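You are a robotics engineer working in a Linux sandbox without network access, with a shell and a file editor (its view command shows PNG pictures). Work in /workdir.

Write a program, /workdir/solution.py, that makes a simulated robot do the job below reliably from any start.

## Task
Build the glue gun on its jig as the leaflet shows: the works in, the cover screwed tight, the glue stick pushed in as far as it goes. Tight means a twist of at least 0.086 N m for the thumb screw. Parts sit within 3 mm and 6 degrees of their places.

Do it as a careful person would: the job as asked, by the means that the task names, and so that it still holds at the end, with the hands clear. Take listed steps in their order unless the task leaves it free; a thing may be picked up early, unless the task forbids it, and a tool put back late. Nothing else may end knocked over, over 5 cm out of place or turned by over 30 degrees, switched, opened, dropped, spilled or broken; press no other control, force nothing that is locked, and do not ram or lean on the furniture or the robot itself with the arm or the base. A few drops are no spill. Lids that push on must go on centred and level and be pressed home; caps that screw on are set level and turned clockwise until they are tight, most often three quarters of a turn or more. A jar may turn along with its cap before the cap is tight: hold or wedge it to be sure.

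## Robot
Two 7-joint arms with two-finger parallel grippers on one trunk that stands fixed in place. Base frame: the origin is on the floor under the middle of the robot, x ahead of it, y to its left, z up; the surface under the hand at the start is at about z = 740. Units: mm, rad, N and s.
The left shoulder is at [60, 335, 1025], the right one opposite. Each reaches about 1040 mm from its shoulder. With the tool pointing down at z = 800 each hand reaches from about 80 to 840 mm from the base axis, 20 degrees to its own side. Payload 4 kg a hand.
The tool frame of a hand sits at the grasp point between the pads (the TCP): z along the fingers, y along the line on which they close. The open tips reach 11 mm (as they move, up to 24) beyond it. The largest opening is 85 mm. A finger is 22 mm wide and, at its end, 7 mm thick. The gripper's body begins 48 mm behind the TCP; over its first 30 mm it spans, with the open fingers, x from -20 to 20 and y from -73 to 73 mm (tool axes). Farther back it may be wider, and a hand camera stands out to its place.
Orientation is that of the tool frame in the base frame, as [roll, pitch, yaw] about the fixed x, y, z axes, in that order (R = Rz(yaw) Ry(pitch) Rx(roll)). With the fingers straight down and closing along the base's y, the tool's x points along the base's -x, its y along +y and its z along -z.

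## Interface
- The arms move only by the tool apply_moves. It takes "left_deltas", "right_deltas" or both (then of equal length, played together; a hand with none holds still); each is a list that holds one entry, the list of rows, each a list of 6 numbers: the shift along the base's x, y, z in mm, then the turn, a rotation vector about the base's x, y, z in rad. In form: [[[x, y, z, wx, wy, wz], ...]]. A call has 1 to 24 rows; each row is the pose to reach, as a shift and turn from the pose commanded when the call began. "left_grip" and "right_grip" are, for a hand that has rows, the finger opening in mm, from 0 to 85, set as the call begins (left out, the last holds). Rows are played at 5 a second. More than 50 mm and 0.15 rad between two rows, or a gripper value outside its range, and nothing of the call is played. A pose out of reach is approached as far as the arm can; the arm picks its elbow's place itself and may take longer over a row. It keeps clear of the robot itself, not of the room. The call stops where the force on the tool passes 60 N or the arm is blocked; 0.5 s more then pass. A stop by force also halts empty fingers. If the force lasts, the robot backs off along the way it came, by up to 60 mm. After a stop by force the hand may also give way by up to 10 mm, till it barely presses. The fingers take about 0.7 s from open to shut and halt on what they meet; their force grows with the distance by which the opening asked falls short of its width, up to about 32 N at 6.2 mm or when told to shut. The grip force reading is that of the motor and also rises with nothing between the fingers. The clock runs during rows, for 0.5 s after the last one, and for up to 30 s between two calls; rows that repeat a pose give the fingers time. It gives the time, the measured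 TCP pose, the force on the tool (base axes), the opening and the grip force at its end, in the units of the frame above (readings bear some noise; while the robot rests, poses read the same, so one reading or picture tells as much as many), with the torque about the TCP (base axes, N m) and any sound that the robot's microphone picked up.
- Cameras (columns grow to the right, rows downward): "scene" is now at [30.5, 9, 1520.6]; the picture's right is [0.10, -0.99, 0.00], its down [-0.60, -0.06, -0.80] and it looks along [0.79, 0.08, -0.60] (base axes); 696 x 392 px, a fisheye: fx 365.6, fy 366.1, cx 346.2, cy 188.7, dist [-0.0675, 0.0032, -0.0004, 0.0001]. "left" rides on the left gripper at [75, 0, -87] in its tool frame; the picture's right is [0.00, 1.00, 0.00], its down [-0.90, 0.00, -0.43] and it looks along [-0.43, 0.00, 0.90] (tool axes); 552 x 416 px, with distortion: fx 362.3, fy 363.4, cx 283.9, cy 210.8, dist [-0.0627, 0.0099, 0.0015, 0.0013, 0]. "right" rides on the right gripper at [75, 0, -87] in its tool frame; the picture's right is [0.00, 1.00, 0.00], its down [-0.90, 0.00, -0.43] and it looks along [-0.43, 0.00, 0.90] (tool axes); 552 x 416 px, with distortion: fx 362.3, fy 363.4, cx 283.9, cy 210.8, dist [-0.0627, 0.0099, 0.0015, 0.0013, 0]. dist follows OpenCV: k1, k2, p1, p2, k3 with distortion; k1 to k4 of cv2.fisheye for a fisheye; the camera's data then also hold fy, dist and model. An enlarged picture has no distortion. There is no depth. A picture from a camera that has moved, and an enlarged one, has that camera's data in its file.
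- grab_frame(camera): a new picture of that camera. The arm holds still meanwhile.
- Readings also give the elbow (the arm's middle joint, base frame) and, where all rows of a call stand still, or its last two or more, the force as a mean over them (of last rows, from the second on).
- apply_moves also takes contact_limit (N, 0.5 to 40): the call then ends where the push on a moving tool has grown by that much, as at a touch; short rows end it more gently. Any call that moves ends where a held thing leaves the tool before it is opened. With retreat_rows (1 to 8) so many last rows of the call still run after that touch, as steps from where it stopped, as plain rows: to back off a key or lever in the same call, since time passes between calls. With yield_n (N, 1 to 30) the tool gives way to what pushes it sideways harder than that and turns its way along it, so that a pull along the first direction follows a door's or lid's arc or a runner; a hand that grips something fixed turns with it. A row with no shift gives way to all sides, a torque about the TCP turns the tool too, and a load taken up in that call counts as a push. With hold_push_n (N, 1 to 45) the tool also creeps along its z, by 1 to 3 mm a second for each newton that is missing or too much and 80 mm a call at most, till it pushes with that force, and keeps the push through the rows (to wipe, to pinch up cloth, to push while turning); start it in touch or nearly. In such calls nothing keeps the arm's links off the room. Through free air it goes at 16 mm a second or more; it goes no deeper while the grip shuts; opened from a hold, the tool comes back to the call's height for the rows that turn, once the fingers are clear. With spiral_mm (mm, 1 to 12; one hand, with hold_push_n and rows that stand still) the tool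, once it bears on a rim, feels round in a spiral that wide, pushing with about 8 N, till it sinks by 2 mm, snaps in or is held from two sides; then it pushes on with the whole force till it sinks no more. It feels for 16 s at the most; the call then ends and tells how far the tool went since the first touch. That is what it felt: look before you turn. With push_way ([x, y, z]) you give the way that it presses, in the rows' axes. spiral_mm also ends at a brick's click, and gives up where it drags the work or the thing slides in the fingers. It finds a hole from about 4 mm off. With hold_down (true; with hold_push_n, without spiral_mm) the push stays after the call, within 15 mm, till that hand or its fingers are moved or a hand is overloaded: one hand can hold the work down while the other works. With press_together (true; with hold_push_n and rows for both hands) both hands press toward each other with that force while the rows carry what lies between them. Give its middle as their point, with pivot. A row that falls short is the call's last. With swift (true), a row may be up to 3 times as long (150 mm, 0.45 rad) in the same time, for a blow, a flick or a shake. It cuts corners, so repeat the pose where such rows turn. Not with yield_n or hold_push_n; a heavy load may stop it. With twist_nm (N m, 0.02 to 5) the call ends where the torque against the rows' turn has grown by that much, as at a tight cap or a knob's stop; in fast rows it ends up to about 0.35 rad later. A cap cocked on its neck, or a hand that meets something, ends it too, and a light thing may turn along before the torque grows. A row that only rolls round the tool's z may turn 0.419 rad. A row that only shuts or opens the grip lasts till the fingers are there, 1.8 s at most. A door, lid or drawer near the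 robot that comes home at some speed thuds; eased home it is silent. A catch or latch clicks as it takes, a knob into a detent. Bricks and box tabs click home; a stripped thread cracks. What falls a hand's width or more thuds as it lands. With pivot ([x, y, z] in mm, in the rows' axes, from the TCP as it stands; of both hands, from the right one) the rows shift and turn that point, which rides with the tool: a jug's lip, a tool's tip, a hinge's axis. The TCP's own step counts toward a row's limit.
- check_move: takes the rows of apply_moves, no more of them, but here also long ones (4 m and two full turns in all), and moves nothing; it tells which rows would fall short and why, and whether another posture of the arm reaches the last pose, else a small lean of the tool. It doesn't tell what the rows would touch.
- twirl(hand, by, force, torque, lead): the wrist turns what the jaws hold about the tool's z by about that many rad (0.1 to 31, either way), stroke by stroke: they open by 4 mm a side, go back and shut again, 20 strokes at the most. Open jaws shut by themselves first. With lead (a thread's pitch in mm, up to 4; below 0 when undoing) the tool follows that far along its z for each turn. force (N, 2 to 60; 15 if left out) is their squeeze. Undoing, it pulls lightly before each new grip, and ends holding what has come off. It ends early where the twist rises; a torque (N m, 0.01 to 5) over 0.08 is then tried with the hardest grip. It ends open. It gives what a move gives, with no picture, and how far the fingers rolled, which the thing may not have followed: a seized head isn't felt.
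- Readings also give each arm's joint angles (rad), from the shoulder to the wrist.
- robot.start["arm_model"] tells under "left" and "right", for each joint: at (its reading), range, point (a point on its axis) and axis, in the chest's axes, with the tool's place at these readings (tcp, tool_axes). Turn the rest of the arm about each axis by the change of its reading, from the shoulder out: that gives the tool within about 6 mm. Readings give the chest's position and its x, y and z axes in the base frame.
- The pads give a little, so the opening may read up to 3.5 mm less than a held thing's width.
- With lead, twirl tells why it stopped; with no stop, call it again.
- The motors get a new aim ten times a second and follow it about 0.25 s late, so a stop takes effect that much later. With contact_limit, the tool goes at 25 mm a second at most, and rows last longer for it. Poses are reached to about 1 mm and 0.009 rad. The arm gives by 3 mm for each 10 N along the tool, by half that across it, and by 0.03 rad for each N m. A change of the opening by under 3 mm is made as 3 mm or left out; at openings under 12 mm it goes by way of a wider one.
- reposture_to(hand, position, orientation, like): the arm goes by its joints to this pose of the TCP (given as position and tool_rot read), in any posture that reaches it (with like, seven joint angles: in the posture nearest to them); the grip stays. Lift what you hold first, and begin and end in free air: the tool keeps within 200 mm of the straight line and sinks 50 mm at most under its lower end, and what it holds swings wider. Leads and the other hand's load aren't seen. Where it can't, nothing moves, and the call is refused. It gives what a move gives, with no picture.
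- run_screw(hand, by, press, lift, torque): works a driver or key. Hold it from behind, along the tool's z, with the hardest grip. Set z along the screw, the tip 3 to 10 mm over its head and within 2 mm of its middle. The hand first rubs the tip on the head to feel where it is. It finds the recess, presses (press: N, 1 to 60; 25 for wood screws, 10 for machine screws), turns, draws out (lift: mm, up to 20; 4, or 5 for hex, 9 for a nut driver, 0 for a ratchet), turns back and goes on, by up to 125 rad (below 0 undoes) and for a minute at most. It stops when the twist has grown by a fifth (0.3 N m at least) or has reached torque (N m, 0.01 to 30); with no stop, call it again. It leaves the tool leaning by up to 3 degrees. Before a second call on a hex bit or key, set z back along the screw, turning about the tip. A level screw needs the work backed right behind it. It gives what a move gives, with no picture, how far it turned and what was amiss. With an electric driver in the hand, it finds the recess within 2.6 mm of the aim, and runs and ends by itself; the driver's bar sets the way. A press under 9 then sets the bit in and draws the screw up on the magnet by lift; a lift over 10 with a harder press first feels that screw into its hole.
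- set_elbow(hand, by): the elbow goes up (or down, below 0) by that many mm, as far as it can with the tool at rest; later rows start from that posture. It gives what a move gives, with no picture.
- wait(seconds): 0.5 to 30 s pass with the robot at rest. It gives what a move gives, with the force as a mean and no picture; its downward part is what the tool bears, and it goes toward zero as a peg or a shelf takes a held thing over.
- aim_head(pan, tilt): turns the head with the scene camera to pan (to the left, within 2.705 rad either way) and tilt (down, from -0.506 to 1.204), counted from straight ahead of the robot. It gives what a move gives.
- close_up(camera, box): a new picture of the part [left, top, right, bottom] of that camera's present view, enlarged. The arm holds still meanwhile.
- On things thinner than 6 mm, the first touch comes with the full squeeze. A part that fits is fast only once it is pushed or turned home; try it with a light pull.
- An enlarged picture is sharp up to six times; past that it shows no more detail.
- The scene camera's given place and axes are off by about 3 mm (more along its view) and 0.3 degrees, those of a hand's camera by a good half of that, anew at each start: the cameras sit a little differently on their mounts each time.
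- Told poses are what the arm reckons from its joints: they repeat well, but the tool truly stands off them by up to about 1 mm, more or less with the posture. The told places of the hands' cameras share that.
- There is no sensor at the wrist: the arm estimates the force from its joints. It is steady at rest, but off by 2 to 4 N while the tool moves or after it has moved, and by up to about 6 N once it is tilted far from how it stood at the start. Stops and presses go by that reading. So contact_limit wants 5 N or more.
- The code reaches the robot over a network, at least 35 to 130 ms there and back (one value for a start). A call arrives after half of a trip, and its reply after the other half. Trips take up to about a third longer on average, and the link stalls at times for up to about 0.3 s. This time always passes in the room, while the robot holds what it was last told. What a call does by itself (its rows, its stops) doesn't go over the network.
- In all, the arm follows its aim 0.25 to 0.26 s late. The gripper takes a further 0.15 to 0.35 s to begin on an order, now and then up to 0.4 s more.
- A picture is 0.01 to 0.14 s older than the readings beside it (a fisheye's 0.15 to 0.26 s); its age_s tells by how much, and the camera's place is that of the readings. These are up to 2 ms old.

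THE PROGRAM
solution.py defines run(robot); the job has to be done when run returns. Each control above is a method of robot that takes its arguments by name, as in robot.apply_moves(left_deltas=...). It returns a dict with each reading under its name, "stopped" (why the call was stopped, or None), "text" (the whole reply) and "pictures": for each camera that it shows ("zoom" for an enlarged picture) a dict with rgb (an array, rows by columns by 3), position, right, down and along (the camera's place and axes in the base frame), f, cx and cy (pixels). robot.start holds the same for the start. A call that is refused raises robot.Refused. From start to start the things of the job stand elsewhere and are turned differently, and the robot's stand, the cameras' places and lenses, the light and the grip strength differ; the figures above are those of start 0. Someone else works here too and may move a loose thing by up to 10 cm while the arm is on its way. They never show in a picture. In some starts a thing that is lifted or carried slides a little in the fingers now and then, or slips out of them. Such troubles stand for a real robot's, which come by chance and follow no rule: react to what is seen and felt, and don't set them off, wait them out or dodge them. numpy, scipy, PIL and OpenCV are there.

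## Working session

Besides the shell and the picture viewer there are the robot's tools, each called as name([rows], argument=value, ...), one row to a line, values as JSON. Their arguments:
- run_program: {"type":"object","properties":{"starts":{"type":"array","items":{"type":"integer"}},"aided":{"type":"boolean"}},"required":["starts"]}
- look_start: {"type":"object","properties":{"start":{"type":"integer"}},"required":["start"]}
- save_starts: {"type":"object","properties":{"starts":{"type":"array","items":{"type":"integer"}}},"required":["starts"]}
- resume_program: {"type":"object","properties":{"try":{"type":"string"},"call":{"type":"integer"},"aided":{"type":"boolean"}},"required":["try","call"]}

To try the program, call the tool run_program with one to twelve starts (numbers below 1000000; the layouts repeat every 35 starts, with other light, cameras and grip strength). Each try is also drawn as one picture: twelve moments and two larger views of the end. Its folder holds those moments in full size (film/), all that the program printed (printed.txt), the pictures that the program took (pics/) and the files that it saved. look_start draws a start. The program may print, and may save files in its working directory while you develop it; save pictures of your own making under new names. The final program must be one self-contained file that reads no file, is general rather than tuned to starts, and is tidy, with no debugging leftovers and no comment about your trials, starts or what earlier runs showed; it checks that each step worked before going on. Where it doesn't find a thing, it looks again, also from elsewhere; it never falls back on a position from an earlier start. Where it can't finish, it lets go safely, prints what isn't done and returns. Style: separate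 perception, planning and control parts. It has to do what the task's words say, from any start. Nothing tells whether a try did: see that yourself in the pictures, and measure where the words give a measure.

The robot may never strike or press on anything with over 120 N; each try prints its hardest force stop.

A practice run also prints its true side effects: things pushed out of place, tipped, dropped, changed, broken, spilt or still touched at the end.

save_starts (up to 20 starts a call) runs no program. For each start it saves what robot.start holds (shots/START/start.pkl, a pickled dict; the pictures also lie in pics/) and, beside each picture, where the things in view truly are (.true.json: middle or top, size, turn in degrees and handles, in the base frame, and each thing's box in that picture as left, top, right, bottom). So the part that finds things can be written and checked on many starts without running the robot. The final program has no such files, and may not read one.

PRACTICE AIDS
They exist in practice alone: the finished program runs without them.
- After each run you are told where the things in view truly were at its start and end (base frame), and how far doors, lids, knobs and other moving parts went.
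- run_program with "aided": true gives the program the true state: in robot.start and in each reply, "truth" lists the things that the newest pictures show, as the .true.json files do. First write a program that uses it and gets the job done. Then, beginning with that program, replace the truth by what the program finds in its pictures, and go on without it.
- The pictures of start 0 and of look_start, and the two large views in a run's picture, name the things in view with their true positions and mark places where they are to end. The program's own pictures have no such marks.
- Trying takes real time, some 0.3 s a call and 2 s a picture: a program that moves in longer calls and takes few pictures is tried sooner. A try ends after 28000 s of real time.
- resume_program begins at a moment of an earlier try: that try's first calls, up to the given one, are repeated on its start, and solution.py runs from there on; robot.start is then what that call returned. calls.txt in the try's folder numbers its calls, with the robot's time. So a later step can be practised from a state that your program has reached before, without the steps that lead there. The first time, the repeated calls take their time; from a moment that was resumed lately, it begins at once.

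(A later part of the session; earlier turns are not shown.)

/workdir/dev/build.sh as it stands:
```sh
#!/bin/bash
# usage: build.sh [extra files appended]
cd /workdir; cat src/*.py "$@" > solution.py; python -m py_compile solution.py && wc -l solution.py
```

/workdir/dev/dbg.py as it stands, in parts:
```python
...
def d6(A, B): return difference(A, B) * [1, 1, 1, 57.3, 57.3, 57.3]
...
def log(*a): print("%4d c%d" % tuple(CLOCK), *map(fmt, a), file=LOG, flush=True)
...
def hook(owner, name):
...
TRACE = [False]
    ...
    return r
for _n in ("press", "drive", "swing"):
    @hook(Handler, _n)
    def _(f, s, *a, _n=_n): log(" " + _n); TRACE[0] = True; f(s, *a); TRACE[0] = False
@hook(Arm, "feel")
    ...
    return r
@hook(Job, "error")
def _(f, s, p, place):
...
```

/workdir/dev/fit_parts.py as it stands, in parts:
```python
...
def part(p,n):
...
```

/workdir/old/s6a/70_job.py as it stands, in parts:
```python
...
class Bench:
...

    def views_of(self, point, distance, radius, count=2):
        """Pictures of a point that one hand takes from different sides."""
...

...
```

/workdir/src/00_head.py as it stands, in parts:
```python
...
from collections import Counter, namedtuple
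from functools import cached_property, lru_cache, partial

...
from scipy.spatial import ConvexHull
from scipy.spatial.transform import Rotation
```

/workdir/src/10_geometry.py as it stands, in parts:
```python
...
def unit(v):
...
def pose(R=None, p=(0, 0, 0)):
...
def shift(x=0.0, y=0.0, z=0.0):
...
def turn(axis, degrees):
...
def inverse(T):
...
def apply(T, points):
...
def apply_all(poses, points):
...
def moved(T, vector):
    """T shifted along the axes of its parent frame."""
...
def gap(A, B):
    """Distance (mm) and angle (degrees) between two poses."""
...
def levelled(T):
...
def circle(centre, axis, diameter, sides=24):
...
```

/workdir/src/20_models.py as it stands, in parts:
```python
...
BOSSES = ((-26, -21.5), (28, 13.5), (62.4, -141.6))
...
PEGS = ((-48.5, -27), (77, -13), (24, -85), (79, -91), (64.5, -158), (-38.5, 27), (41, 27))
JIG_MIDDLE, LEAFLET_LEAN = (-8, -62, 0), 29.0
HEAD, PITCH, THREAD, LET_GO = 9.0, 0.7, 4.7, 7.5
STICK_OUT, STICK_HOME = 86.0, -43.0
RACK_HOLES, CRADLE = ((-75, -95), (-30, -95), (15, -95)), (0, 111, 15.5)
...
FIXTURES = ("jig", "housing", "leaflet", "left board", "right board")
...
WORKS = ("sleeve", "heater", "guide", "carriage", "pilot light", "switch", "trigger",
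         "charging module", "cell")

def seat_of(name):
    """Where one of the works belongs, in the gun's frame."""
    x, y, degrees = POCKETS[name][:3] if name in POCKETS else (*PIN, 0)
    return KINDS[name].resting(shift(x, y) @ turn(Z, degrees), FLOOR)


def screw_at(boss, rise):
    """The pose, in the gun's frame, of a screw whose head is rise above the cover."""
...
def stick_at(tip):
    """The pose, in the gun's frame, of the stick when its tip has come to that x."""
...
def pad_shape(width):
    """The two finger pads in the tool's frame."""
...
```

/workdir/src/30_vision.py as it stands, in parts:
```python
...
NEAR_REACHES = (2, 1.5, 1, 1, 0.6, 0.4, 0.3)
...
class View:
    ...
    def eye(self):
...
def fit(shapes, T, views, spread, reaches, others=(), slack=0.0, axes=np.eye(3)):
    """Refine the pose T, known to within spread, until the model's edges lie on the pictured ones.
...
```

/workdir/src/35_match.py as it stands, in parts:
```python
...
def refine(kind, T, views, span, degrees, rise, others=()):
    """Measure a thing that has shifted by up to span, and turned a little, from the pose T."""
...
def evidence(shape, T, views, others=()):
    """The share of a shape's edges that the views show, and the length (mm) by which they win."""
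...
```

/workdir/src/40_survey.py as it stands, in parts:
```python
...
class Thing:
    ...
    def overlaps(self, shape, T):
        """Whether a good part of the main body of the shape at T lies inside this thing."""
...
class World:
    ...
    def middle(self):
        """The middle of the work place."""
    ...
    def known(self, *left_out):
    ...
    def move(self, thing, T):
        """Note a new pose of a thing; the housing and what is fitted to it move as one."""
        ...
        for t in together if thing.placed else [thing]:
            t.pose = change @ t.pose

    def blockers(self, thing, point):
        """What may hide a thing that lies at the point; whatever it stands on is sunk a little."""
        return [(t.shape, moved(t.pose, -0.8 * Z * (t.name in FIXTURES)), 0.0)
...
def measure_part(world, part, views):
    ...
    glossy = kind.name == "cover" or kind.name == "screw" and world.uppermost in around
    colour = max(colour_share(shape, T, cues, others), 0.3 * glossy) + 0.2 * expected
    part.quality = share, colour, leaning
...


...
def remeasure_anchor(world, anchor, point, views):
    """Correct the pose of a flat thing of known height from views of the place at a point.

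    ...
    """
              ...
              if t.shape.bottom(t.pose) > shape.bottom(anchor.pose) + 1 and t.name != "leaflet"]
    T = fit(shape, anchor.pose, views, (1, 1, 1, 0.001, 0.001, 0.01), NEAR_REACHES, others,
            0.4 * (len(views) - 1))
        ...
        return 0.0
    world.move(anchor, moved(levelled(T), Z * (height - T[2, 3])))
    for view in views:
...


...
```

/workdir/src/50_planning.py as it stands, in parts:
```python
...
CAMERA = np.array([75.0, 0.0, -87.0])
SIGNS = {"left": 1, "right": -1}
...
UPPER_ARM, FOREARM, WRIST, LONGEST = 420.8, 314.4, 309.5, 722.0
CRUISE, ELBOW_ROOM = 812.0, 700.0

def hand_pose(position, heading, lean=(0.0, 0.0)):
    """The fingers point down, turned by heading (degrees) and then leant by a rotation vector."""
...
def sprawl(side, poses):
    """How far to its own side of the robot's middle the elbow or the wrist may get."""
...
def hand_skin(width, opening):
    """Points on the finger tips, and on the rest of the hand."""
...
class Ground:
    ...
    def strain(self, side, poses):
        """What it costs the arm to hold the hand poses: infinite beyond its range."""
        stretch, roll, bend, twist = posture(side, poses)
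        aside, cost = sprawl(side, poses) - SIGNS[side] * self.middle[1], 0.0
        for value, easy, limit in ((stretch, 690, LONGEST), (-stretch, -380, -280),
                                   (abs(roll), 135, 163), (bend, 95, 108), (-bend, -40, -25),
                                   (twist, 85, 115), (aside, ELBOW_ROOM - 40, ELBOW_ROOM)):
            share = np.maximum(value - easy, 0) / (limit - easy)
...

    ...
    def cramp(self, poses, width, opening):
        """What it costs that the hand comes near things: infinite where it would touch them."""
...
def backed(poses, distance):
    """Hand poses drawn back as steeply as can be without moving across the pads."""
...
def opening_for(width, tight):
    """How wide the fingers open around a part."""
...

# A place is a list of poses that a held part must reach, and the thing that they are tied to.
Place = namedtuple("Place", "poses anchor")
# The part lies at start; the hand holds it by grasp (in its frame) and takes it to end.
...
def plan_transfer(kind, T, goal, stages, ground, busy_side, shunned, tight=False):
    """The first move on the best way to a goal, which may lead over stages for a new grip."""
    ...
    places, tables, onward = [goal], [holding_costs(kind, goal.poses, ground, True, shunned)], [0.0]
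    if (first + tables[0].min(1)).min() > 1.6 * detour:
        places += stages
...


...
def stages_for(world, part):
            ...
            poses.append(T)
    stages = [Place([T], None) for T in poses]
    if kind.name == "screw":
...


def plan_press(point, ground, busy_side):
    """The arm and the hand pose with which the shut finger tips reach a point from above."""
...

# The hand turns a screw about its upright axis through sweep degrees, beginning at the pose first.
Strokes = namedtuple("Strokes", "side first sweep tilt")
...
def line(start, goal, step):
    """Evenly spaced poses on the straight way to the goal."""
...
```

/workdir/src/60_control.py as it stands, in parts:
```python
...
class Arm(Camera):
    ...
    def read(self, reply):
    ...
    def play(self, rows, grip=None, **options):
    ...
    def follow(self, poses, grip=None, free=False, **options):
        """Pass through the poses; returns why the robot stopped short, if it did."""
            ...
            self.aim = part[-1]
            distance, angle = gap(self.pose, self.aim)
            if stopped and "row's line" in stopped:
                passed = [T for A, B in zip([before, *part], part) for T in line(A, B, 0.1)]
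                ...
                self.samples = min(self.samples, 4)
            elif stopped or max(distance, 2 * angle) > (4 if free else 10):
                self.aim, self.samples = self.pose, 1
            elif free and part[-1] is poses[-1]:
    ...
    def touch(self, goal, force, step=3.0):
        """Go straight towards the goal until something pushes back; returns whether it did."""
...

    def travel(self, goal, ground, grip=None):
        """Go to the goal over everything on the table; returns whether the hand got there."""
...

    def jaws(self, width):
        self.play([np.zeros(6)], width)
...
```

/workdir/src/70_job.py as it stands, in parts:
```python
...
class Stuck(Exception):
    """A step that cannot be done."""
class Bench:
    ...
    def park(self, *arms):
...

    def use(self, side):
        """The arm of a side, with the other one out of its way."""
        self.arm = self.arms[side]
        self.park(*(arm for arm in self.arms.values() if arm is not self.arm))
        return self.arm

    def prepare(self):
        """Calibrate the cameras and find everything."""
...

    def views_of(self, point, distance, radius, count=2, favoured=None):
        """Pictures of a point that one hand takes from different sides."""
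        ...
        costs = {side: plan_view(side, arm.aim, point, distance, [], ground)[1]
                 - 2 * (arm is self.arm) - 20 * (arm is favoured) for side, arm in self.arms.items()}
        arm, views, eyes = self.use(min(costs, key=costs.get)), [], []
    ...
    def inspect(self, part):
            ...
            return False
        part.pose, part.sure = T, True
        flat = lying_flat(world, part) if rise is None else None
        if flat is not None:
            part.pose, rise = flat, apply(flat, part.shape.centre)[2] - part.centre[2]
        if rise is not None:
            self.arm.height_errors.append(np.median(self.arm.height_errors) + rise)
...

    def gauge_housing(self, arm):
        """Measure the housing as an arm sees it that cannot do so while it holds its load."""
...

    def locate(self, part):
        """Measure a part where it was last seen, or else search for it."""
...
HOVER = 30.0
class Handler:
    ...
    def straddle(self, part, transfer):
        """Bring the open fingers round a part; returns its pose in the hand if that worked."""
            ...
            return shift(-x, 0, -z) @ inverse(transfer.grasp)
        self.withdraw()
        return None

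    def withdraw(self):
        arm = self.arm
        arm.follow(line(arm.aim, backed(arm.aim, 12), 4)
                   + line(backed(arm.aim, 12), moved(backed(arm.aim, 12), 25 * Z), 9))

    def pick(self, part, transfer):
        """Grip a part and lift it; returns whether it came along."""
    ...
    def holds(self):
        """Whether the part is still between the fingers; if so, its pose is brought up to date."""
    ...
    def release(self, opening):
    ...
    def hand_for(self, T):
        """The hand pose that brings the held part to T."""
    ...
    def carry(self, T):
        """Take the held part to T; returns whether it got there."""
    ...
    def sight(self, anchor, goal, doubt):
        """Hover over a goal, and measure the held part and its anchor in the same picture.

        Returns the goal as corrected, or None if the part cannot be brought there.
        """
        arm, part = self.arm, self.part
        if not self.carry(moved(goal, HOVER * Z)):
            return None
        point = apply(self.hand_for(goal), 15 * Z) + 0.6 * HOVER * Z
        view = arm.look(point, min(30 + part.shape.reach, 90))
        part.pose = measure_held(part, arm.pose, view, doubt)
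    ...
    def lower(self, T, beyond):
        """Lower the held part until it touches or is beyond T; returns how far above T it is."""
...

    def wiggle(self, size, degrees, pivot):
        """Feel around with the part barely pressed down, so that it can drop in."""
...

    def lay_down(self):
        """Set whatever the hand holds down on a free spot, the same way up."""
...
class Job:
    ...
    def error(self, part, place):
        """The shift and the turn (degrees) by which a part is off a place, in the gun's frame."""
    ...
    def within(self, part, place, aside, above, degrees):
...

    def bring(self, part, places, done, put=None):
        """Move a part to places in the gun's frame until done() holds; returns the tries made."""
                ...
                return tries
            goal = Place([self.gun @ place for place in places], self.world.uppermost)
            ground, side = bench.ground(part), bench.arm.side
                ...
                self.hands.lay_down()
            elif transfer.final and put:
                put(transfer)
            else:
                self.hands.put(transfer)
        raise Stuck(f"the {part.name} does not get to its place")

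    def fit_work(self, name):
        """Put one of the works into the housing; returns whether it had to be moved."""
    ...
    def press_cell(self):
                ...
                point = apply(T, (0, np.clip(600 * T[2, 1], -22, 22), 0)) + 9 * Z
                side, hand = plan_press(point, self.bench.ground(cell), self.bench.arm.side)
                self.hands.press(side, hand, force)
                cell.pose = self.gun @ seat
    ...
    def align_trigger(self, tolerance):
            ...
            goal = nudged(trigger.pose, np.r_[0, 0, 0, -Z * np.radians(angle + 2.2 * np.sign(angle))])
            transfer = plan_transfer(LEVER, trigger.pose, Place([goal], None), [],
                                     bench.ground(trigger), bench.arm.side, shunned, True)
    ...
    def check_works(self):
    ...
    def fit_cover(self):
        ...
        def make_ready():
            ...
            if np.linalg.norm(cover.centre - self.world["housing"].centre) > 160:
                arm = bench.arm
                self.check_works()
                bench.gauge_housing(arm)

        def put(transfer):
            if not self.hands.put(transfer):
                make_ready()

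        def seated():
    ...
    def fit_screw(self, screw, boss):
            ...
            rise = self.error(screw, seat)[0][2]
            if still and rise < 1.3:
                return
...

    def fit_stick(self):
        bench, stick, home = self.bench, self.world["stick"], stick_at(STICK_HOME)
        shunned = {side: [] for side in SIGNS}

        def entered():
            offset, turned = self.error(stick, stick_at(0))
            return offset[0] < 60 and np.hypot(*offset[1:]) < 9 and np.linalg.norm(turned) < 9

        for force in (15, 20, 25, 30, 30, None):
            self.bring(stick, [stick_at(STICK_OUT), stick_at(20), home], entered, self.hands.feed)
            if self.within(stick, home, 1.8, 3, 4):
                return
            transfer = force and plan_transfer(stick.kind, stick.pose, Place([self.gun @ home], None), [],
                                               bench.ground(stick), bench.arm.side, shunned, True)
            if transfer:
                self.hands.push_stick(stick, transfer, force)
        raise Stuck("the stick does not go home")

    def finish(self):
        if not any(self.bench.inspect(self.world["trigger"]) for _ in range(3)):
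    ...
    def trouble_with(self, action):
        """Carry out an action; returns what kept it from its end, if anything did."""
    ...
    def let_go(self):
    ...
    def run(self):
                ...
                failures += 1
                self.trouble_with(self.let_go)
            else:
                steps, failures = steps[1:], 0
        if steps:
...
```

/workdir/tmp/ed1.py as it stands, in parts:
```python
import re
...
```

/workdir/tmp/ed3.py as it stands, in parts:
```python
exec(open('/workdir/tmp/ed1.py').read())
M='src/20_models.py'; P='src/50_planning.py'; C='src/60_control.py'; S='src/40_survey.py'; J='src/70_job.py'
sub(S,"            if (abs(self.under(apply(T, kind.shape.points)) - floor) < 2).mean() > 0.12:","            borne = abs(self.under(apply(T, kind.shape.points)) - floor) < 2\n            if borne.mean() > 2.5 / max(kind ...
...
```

```bash
cd /workdir && cp -r src old/src_039 && cat > tmp/ed7.py <<'E'
exec(open('/workdir/tmp/ed1.py').read().split('\n\n')[0].split("def cut")[0])
def cut(path, start, end, new=""):
    s = open(path).read(); i = s.index(start); j = s.index(end, i + 1) if end else len(s)
    open(path, "w").write(s[:i] + new + s[j:])
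H, M, S, P, C, J = ("src/%s.py" % n for n in ("00_head", "20_models", "40_survey", "50_planning", "60_control", "70_job"))

sub(H, "from functools import", "from contextlib import contextmanager\nfrom functools import")
sub(H, "from scipy.spatial.transform import Rotation\n", "from scipy.spatial.transform import Rotation\nfrom scipy.special import expit\n")

sub(M, 'JIG_MIDDLE, LEAFLET_LEAN = (-8, -62, 0), 29.0', 'JIG_MIDDLE, JIG_HOLD, LEAFLET_LEAN = (-8, -62, 0), (-100, -38, 0), 29.0')
sub(M, '''

def seat_of(name):''', '''
# How a part goes in: the heights over its seat below which it is in, below which it has caught
# the opening, and at which it is free; and how far off it may be and still go in.
Entry = namedtuple("Entry", "inside caught free play")
ENTRIES = {**dict.fromkeys(WORKS, Entry(3.0, 5.0, 8.0, 0.9)), "heater": Entry(1.7, 5.5, 9.0, 0.9),
           "trigger": Entry(2.2, 13.0, 22.0, 1.0), "cover": Entry(0.6, 4.7, 9.5, 0.5),
           "screw": Entry(0.5, 5.4, 9.0, 0.7)}


def seat_of(name):''')

# perception
sub(S, '''            t.pose = change @ t.pose
''', '''            t.pose = change @ t.pose
        if thing.placed and max(gap(self["jig"].pose, self["housing"].pose)) > 3:
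            self["jig"].pose = self["housing"].pose
''')
sub(S, "0.3 * glossy", "0.38 * glossy")
cut(S, "    T = fit(shape, anchor.pose, views, (1, 1, 1, 0.001", "    world.move(anchor, moved(levelled(T)", '''
    def rated(T):
        return (*evidence(shape, T, views, others), T)

    def fitted(offset, reaches):
        return rated(fit(shape, moved(anchor.pose, offset), views, (1, 1, 1, 0.001, 0.001, 0.01),
                         reaches, others, 0.4 * (len(views) - 1)))

    def better(old, *new):
        return max([old] + [item for item in new if item[0] > old[0] + 0.03], key=lambda r: r[1])

    best = fitted(0 * Z, NEAR_REACHES)
    if best[0] < 0.75:
        best = better(best, *(fitted(offset, NEAR_REACHES[2:]) for offset in circle(0 * Z, Z, 4, 6)))
    if best[0] < 0.55:
        best = better(best, rated(refine(anchor.kind, anchor.pose, views, 6, 1.5, 1, others)))
    if best[0] < 0.45 and len(views) > 1:
        far = rated(refine(anchor.kind, anchor.pose, views, 45, 9, 1, others))
        best = better(best, far) if far[0] > 0.5 and far[1] > 120 else best
    share, length, T = best
    anchor.quality = share, length
    if share < 0.3:
        return 0.0
''')

# planning
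sub(P, "CRUISE, ELBOW_ROOM = 812.0, 700.0", "CRUISE, ELBOW_ROOM, CROSSING = 812.0, 700.0, 310.0")
sub(P, '''        aside, cost = sprawl(side, poses) - SIGNS[side] * self.middle[1], 0.0
''', '''        aside = sprawl(side, poses) - SIGNS[side] * self.middle[1]
        over, cost = SIGNS[side] * (self.middle[1] - poses[..., 1, 3]), 0.0
''')
sub(P, '''(twist, 85, 115), (aside, ELBOW_ROOM - 40, ELBOW_ROOM)):''', '''(twist, 85, 115), (aside, ELBOW_ROOM - 40, ELBOW_ROOM),
                                   (over, CROSSING - 70, CROSSING)):''')
sub(P, '''# A place is a list of poses that a held part must reach, and the thing that they are tied to.
Place = namedtuple("Place", "poses anchor")''', '''# A place: poses that a held part must reach, the thing they are tied to, the arms that may serve.
Place = namedtuple("Place", "poses anchor sides", defaults=[None, tuple(SIGNS)])''')
sub(P, '''    if (first + tables[0].min(1)).min() > 1.6 * detour:''', '''    tables[0][[side not in goal.sides for side in SIGNS]] = np.inf
    if (first + tables[0].min(1)).min() > 1.6 * detour:''')
sub(P, "Place([T], None) for T in poses", "Place([T]) for T in poses")
cut(P, "def plan_press(", "# The hand turns a screw", '''def plan_press(point, ground, sides, shunned_way=0 * Z):
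    """The arm and the hand pose with which the shut finger tips reach a point from above.

    The first of the sides is preferred, and so is a hand that keeps out of the shunned way.
    """
    pads, poses, options = pad_shape(0).corners, [], []
    for heading, tilt in itertools.product(range(0, 360, 10), (0, 12, -12, 24, -24)):
        T = hand_pose((0, 0, 0), heading) @ turn(Y, tilt)
        tips = apply(T, pads)
        poses.append(moved(T, point - tips[tips[:, 2] < tips[:, 2].min() + 0.01].mean(0)))
    poses = np.array(poses)
    intrusion = ((apply_all(poses, hand_skin(0, 0)[1]) - point) @ shunned_way).max(1)
    for rank, side in enumerate(sides):
        cost = ground.strain(side, poses) + ground.cramp(moved(poses, 2 * Z), 0, 0)
        cost += 40 * (1 + poses[:, 2, 2]) + intrusion / 8
        options.append((cost.min() + 2 * rank, side, poses[cost.argmin()]))
    return min(options, key=lambda option: option[0])[1:]


class Search:
    """Where an opening may lie, as odds over level offsets; each miss rules some of them out.

    A picture tells least along its line of sight, so the search reaches farthest that way.
    """

    def __init__(self, sight, play):
        self.spots, aims = (np.array(list(itertools.product(ticks, ticks, [0])))
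                            for ticks in (np.arange(-5, 5.1, 0.25), np.arange(-4, 4.1)))
        self.aims, self.play, along = list(aims), play, unit(sight * (1, 1, 0))
        self.odds = (1 + (self.spots @ along / 3) ** 2
                     + (self.spots @ np.cross(Z, along) / 2) ** 2) ** -3

    def around(self, offset, radius):
        return expit((radius - np.linalg.norm(self.spots - offset, axis=1)) / 0.15)

    def next_aim(self):
        return self.aims.pop(np.argmax([self.odds @ self.around(a, self.play) for a in self.aims]))

    def missed(self, offset, caught):
        close = self.around(offset, self.play + 0.8)
        self.odds *= 1.05 - self.around(offset, self.play)
        self.odds *= 0.08 + close if caught else 1.25 - close


''')

# control
sub(C, "max(distance, 2 * angle) > (4 if free else 10):\n                self.aim, self.samples = self.pose, 1",
    "max(distance, 2 * angle) > (4 if free else 10 + 1.5 * norm(self.force)):\n                self.aim, self.samples = self.pose, 1".replace("norm(self.force)", "push"))
sub(C, "            distance, angle = gap(self.pose, self.aim)\n            if stopped and", "            (distance, angle), push = gap(self.pose, self.aim), np.linalg.norm(self.force)\n            if stopped and")
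sub(C, '''    def jaws(self, width):''', '''    def bear_down(self, force):
        """Keep pushing down with a force until the hand is moved again."""
        self.play(np.zeros((8, 6)), hold_push_n=force, push_way=[0, 0, -1], hold_down=True)
        self.aim, self.samples = self.pose, 1

    def jaws(self, width):''')

# job
sub(J, '''    def use(self, side):''', '''    def other(self):
        """The arm that is not at work."""
        return next(arm for arm in self.arms.values() if arm is not self.arm)

    def use(self, side):''')
sub(J, "        self.park(*(arm for arm in self.arms.values() if arm is not self.arm))\n", "        self.park(self.other())\n")
sub(J, "def views_of(self, point, distance, radius, count=2, favoured=None):", "def views_of(self, point, distance, radius, count=2):")
sub(J, "- 2 * (arm is self.arm) - 20 * (arm is favoured) for side", "- 2 * (arm is self.arm) for side")
sub(J, '''        part.pose, part.sure = T, True
''', '''        part.pose, part.sure = T, True
        for thing in world.known(part):
            if not (thing.sure or thing.placed or thing.name in FIXTURES) and thing.overlaps(part.shape, T):
                thing.pose = None
''')
cut(J, "    def gauge_housing(", "    def locate(", '''    def gauge_gun(self):
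        """Measure anew where the gun lies."""
        gun = self.world.uppermost
        remeasure_anchor(self.world, gun, gun.centre, self.views_of(gun.centre, 250, 130))

''')
sub(J, '''    def withdraw(self):
        arm = self.arm
        arm.follow(line(arm.aim, backed(arm.aim, 12), 4)
                   + line(backed(arm.aim, 12), moved(backed(arm.aim, 12), 25 * Z), 9))

''', '')
sub(J, "self.withdraw()", "self.arm.withdraw()", 0)
sub(C, '''    def travel(self, goal, ground, grip=None):''', '''    def withdraw(self):
        """Draw the fingers back along the pads, then up."""
        back = backed(self.aim, 12)
        self.follow(line(self.aim, back, 4) + line(back, moved(back, 25 * Z), 9))

    def travel(self, goal, ground, grip=None):''')
sub(J, '''        if not self.carry(moved(goal, HOVER * Z)):
            return None
        point = apply(self.hand_for(goal), 15 * Z) + 0.6 * HOVER * Z
''', '''        aside = 70 * SIGNS[arm.side] * Y * bool(anchor and part.name == "cover")
        if not self.carry(moved(goal, HOVER * Z + aside)):
            return None
        point = apply(arm.pose, 15 * Z) - 0.4 * HOVER * Z
''')
sub(J, '''        Returns the goal as corrected''', '''        The cover hovers to one side, as it would hide the housing.
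        Returns the goal as corrected''')
cut(J, "    def wiggle(", "    def lay_down(", '''    def wiggle(self, pivot):
        """Feel around with the part barely pressed down, so that it can drop in."""
        arm, degrees = self.arm, min(3, 120 / self.part.shape.reach)
        base = moved(arm.aim, Z * (arm.pose[2, 3] - arm.aim[2, 3] - 0.5))
        offsets = [shift(*pivot) @ turn(Z, degrees * k) @ shift(*-pivot) for k in (0, 0.5, -0.5, 1, -1)]
        offsets += [shift(*point) for point in circle(0 * Z, Z, 2.6, 8)] + [np.eye(4)]
        arm.follow([offset @ base for offset in offsets for _ in range(2)])

    def insert(self, goal):
        """Lower the held part into its opening, trying spot after spot; returns if it went in."""
        arm, hand, name = self.arm, self.hand_for(goal), self.part.kind.name
        entry, level = ENTRIES[name], HOVER - 4
        search = Search(apply(hand, CAMERA) - goal[:3, 3], entry.play)
        for _ in range(7):
            arm.move(moved(hand, search.next_aim() + level * Z), 10)
            tried, height = (arm.pose - hand)[:3, 3] * (1, 1, 0), self.lower(goal, 2)
            if entry.inside < height < entry.caught and name != "screw" and self.holds():
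                self.wiggle(goal[:3, 3])
                height = self.lower(goal, 2)
            if height <= entry.inside or not self.holds():
                break
            search.missed(tried, height < entry.caught)
            level = max(entry.free, height + 2.5)
            arm.move(moved(arm.aim, Z * (hand[2, 3] + level - arm.aim[2, 3])), 5)
        return height <= entry.inside

    def put(self, transfer):
        """Put the held part where the transfer ends; returns whether it found its way there."""
        arm, goal = self.arm, transfer.end
        for attempt in range(3):
            goal = self.sight(transfer.anchor, goal, attempt > 0)
            if goal is None:
                break
            if not transfer.anchor:
                arm.move(moved(self.hand_for(goal), (HOVER - 4) * Z))
                self.lower(goal, 0.5)
            there = not transfer.anchor or self.insert(goal)
            if not self.holds():
                break
            if there:
                self.release(opening_for(self.width, True))
                return True
        self.lay_down()
        return False

    @contextmanager
    def jig_held(self):
        """Hold the jig down with the free hand, so that a push on the gun does not slide it."""
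        bench, helper, gun = self.bench, self.bench.other(), self.world["housing"].pose
        ground = bench.ground(self.part)
        _, hand = plan_press(apply(gun, JIG_HOLD), ground, [helper.side], gun[:3, 0])
        if helper.travel(moved(hand, 10 * Z), ground, 0) and helper.touch(moved(hand, -8 * Z), 8, 2):
            helper.bear_down(25)
        try:
            yield
        finally:
            helper.withdraw()
            bench.park(helper)

    def feed(self, transfer):
        """Thread the held stick into the rear of the gun; returns whether it went in."""
        housing, aloft = self.world["housing"], shift(-105, 0, 6)
        tie = inverse(housing.pose) @ transfer.end
        if self.sight(self.world["cover"], housing.pose @ aloft @ tie, True) is not None:
            start, way = housing.pose @ tie, -housing.pose[:3, 0]
            if self.carry(start):
                with self.jig_held():
                    if self.thread(self.hand_for(start), way):
                        self.drive(moved(self.hand_for(start), (STICK_OUT - STICK_HOME) * way), way)
                        return True
        self.lay_down()
        return False

    def thread(self, hand, way):
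        """Feel for the opening with the stick's tip, and push it through the guide."""
        arm = self.arm
        for offset in (0 * Z, *circle(0 * Z, way, 4.4, 6), *circle(0 * Z, way, 9, 8)):
            start, depth = moved(hand, offset), np.inf
            arm.move(start, 6)
            for force in (10, 18, 26):
                if depth > STICK_OUT - GUIDE_MOUTH and self.holds():
                    arm.touch(moved(start, (50 + force) * way), force, 3)
                    depth = (arm.pose - start)[:3, 3] @ way
                    if depth > 45 and self.holds():
                        return True
            if not self.holds():
                break
            arm.move(start, 6)
        return False

    def drive(self, home, way):
        """Push the held stick on until it stops, the hand then being at home, and let it go."""
        arm = self.arm
        arm.move(moved(home, way * (way @ (arm.aim - home)[:3, 3])), 2)
        for force in (13, 18, 24, 30):
            before = arm.pose
            arm.touch(moved(home, (10 + force) * way), force, 3 if force < 15 else 2)
            short = way @ (home - arm.pose)[:3, 3]
            if not self.holds() or short < -4 or short < 3 and gap(arm.pose, before)[0] < 1.5:
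                break
        arm.move(moved(arm.aim, way * (way @ (arm.pose - arm.aim)[:3, 3])))
        self.release(opening_for(self.width, True))

    def push_stick(self, stick, transfer):
        """Grip the stick where it juts out of the gun, and push it further in."""
        in_hand = self.straddle(stick, transfer)
        if in_hand is not None:
            with self.jig_held():
                self.arm.jaws(0)
                self.part, self.width, self.in_hand = stick, transfer.width, in_hand
                self.drive(self.hand_for(transfer.end), -self.world["housing"].pose[:3, 0])

''')
sub(M, "STICK_OUT, STICK_HOME = 86.0, -43.0", "STICK_OUT, GUIDE_MOUTH, STICK_HOME = 86.0, 62.0, -43.0")
sub(J, "    def bring(self, part, places, done, put=None):", "    def bring(self, part, places, done, put=None, sides=tuple(SIGNS)):")
sub(J, "for place in places], self.world.uppermost)", "for place in places], self.world.uppermost, sides)")
sub(J, '''            elif transfer.final and put:
                put(transfer)
            else:
                self.hands.put(transfer)
''', '''            elif not (put if put and transfer.final else self.hands.put)(transfer):
                shunned[transfer.side].append(transfer.end @ transfer.grasp)
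''')
sub(J, '''                side, hand = plan_press(point, self.bench.ground(cell), self.bench.arm.side)
''', '''                sides = self.bench.arm.side, self.bench.other().side
                side, hand = plan_press(point, self.bench.ground(cell), sides)
''')
sub(J, "Place([goal], None)", "Place([goal])")
sub(J, '''                arm = bench.arm
                self.check_works()
                bench.gauge_housing(arm)
''', '''                self.check_works()
''')
sub(J, '''            if not self.hands.put(transfer):
                make_ready()
''', '''            if self.hands.put(transfer):
                return True
            make_ready()
            return False
''')
sub(J, "if still and rise < 1.3:", "if still and rise < 2.5:")
cut(J, "    def fit_stick(", "    def finish(", '''    def fit_stick(self):
        bench, stick, home = self.bench, self.world["stick"], stick_at(STICK_HOME)
        shunned, sides = {side: [] for side in SIGNS}, ["left" if self.gun[1, 0] > 0 else "right"]

        def entered():
            offset, turned = self.error(stick, stick_at(0))
            return offset[0] < 60 and np.hypot(*offset[1:]) < 9 and np.linalg.norm(turned) < 9

        for _ in range(4):
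            self.bring(stick, [stick_at(STICK_OUT), stick_at(20), home], entered, self.hands.feed, sides)
            if self.error(stick, home)[0][0] < 1.8:
                return
            transfer = plan_transfer(stick.kind, stick.pose, Place([self.gun @ home], None, sides), [],
                                     bench.ground(stick), bench.arm.side, shunned, True)
            if transfer:
                self.hands.push_stick(stick, transfer)
        raise Stuck("the stick does not go home")

''')
sub(J, '''                self.trouble_with(self.let_go)
            else:''', '''                self.trouble_with(self.let_go)
                self.trouble_with(self.bench.gauge_gun)
            else:''')
E
python tmp/ed7.py && sed -n 45,70p src/10_geometry.py && sed -n 136,143p src/10_geometry.py && dev/build.sh dev/dbg.py && cat dev/q7.py | head -40
```

```text
def apply_all(poses, points):
    return points @ poses[:, :3, :3].transpose(0, 2, 1) + poses[:, None, :3, 3]


def moved(T, vector):
    """T shifted along the axes of its parent frame."""
    return shift(*vector) @ T


def nudged(T, step):
    """T shifted by step[:3] and turned by step[3:] about its own origin, in parent axes."""
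    return pose(rot(step[3:]) @ T[:3, :3], T[:3, 3] + step[:3])


def difference(A, B):
    """The step that nudges B to A."""
    return np.r_[A[:3, 3] - B[:3, 3], rot_vector(A[:3, :3] @ B[:3, :3].T)]


def gap(A, B):
    """Distance (mm) and angle (degrees) between two poses."""
    d = difference(A, B)
    return np.linalg.norm(d[:3]), np.degrees(np.linalg.norm(d[3:]))


def tipped(start, end):
def circle(centre, axis, diameter, sides=24):
    axis = unit(axis)
    u = across(axis)
    angle = np.arange(sides)[:, None] * 2 * np.pi / sides
    ring = np.cos(angle) * u + np.sin(angle) * np.cross(axis, u)
    return np.asarray(centre, float) + ring * diameter / (1 + np.cos(np.pi / sides))


2632 solution.py
exec(open('/workdir/dev/lib.py').read())
from multiprocessing import Pool
cv2.setNumThreads(1)
WS=pickle.load(open('/workdir/data/worlds2.pkl','rb'))
def one(s):
    W=World(); msg=[]
    for n,P in WS[s].items():
        if n=='clutter': W.clutter=P
        else: W[n].pose=P
    gun=W['housing'].pose; sh={'left':[],'right':[]}
    def chain(name,goal):
        x=W[name]; out=''; side='left'; t=time.time()
        for i in range(5):
            g=Ground(W,x); stages=stages_for(W,x)
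            p=plan_transfer(x.kind,x.pose,Place(goal,None),stages,g,side,sh)
            if p is None:
                q=plan_scoop(x,g,side,sh); out+=' NONE'+(' scoop%.0f'%q.cost if q else ' NOSCOOP'); break
            tl=lambda T: np.degrees(np.arccos(min(1,-(T@p.grasp)[2,2])))
            out+=' %s%.0f'%(p.side[0].upper(),p.cost); side=p.side; x.pose=p.end
            if p.final: break
        msg.append('%s:%s'%(name[:3],out)+(' %.0fs'%(time.time()-t) if time.time()-t>8 else ''))
    for n in WORKS:
        chain(n,[gun@shift(z=4.5*(n=='cell'))@seat_of(n)])
        W[n].pose=gun@seat_of(n)
    tr=W['trigger']
    chain('cover',[gun@shift(z=COVER_TOP)]); W['cover'].pose=gun@shift(z=COVER_TOP)
    for ang in (6,-6):
        T=gun@seat_of('trigger')@turn(Z,ang); goal=nudged(T,np.r_[0,0,0,0,0,-np.radians(ang*1.4)])
        p=plan_transfer(LEVER,T,Place([goal],None),[],Ground(W,tr),'left',sh,True)
        msg.append('lev %s'%(p and '%s%.0f'%(p.side[0],p.cost)))
    for sc,b in zip(W.screws,BOSSES):
        chain(sc.name,[gun@screw_at(b,LET_GO)]); sc.pose=gun@screw_at(b,0)
        st=plan_strokes(apply(W['cover'].pose,(*b,0)),Ground(W,sc),'left'); msg[-1]+=' [%s %d %d]'%(st.side[0],st.sweep,st.tilt) if st else ' [NONE]'
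    chain('stick',[gun@stick_at(x) for x in (STICK_OUT,20,STICK_HOME)])
    return '%d x%.0f y%.0f '%(s,*gun[:2,3])+'; '.join(msg)
with Pool(2) as p: print(*p.map(one,[int(a) for a in sys.argv[1:]] or list(WS),1),sep='\n')
```

```bash
cd /workdir && python - <<'E'
exec(open('tmp/ed1.py').read().split("\n\n")[0].split("def cut")[0])
sub('dev/dbg.py','for _n in ("press", "drive", "swing"):','for _n in ("press", "drive", "swing", "thread"):')
sub('dev/dbg.py','log(" " + _n); TRACE[0] = True; f(s, *a); TRACE[0] = False','log(" " + _n); TRACE[0] = True; r = f(s, *a); TRACE[0] = False; return r')
sub('dev/dbg.py','@hook(Job, "error")','''@hook(Search, "__init__")
def _(f, s, sight, play): f(s, sight, play); s.u = unit(sight * (1, 1, 0)); s.n = 0; s.el = np.degrees(np.arccos(unit(sight)[2]))
@hook(Search, "next_aim")
def _(f, s):
    a = f(s); s.n += 1
    if s.n > 1: log("  peck", s.n, "toward camera %.1f aside %.1f" % (a @ s.u, a @ np.cross(Z, s.u)), "ray", s.el)
    return a
@hook(Arm, "bear_down")
def _(f, s, force): p = s.pose; f(s, force); log("  bear down", s.side, d6(s.pose, p), "F", s.force, "tilt", np.degrees(np.arccos(-s.pose[2, 2])))
@hook(Job, "error")''')
E
cat > dev/z1.py <<'E'
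WORKS = ("sleeve", "heater", "guide", "carriage")
def experiment(job):
    job.bench.prepare()
    for n in WORKS: log("== the", n); job.fit_work(n)
    log("== the cover"); job.fit_cover()
    for screw, boss in zip(job.world.screws, BOSSES):
        log("== the", screw.name); job.bring(screw, [screw_at(boss, LET_GO)], lambda: job.within(screw, screw_at(boss, 0), 5, 12, 20))
    log("== the glue stick"); job.fit_stick(); job.let_go()
E
sed -i 's/Place(goal,None)/Place(goal,None,["right"] if name=="stick" else tuple(SIGNS))/' dev/q7.py
dev/build.sh dev/dbg.py dev/z1.py && OMP_NUM_THREADS=1 timeout 570 python dev/q7.py | cut -c1-260
```

```text
2649 solution.py
0 x741 y-28 sle: L3; hea: L7; gui: R5; car: L6; pil: L3; swi: L21 R11; tri: R7; cha: L22 L3; cel: L4; cov: R3; lev l10; lev l3; scr: R24 L13 [l 115 19]; scr: L6 [r 115 19]; scr: L25 L12 [l 170 0]; sti: R4
15 x691 y-78 sle: L2; hea: L5; gui: R3; car: R29 R16 R2; pil: L3; swi: L3; tri: R4; cha: L19 L3; cel: L4; cov: R3; lev l10; lev l3; scr: R13 [r 170 0]; scr: L31 L13 [r 170 0]; scr: R30 R13 [l 170 0]; sti: R2
19 x740 y-127 sle: L15 R2; hea: L14 R5; gui: L15 R3; car: R6; pil: R5; swi: L8; tri: L42 R31 R2; cha: L10; cel: R4; cov: R3; lev r10; lev r4; scr: R24 R12 [r 170 0]; scr: R5 [r 170 0]; scr: R5 [r 170 0]; sti: R3
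36 x691 y-78 sle: L2; hea: L3; gui: L16 R3; car: L5; pil: NONE NOSCOOP; swi: L3; tri: R3; cha: L3; cel: L4; cov: R3; lev l10; lev l3; scr: R24 R12 [r 170 0]; scr: R13 [r 170 0]; scr: R5 [l 170 0]; sti: R2
39 x690 y-28 sle: L11; hea: L3; gui: L3; car: L3; pil: L3; swi: L2; tri: L3; cha: L23 L3; cel: L4; cov: R3; lev l10; lev l3; scr: R19 [l 170 0]; scr: L23 L12 [r 170 0]; scr: L5 [l 170 0]; sti: R3
40 x691 y-28 sle: L16 L1; hea: L3; gui: L16 R3; car: L3; pil: L3; swi: L23 L10; tri: L3; cha: L3; cel: L4; cov: R3; lev l10; lev l3; scr: R25 R13 [l 170 0]; scr: L33 L12 [r 170 0]; scr: L3 [l 170 0]; sti: R3
42 x690 y-29 sle: L1; hea: L3; gui: L3; car: L3; pil: L20; swi: L2; tri: L3; cha: L33 R21 R3; cel: L3; cov: R3; lev l10; lev l3; scr: L25 L12 [l 170 0]; scr: R5 [r 170 0]; scr: R24 L12 [l 170 0]; sti: R2
43 x740 y23 sle: L12; hea: R12; gui: L27 R17 R3; car: L6; pil: L3; swi: L3; tri: L4; cha: L3; cel: L3; cov: R3; lev l10; lev l3; scr: R24 R12 [l 125 10]; scr: R26 R12 [l 90 19]; scr: R23 [l 170 0]; sti: R4
44 x690 y-78 sle: L25 L2; hea: L4; gui: L4; car: R4; pil: L3; swi: L3; tri: R3; cha: L23 L3; cel: L4; cov: R3; lev l9; lev l3; scr: R24 R12 [r 170 0]; scr: R33 R12 [r 170 0]; scr: R33 R12 [l 170 0]; sti: R2
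48 x690 y-29 sle: L1; hea: L3; gui: L16 R3; car: L3; pil: L3; swi: L2; tri: L3; cha: L3; cel: L3; cov: R3; lev l9; lev l3; scr: R19 [l 170 0]; scr: L26 L12 [r 170 0]; scr: L4 [l 170 0]; sti: R3
49 x740 y24 sle: L2; hea: L14 L4; gui: L4; car: L5; pil: L3; swi: L2; tri: L3; cha: L3; cel: L3; cov: R3; lev l9; lev l3; scr: L12 [l 170 0]; scr: L5 [l 90 19]; scr: L27 R13 [l 170 0]; sti: R5
57 x741 y-28 sle: L2; hea: L5; gui: L16 R3; car: L6; pil: L3; swi: L21 R12; tri: L5; cha: L26 L3; cel: L4; cov: R3; lev l10; lev l3; scr: R13 [l 115 19]; scr: L6 [r 115 19]; scr: R4 [l 170 0]; sti: R4
```

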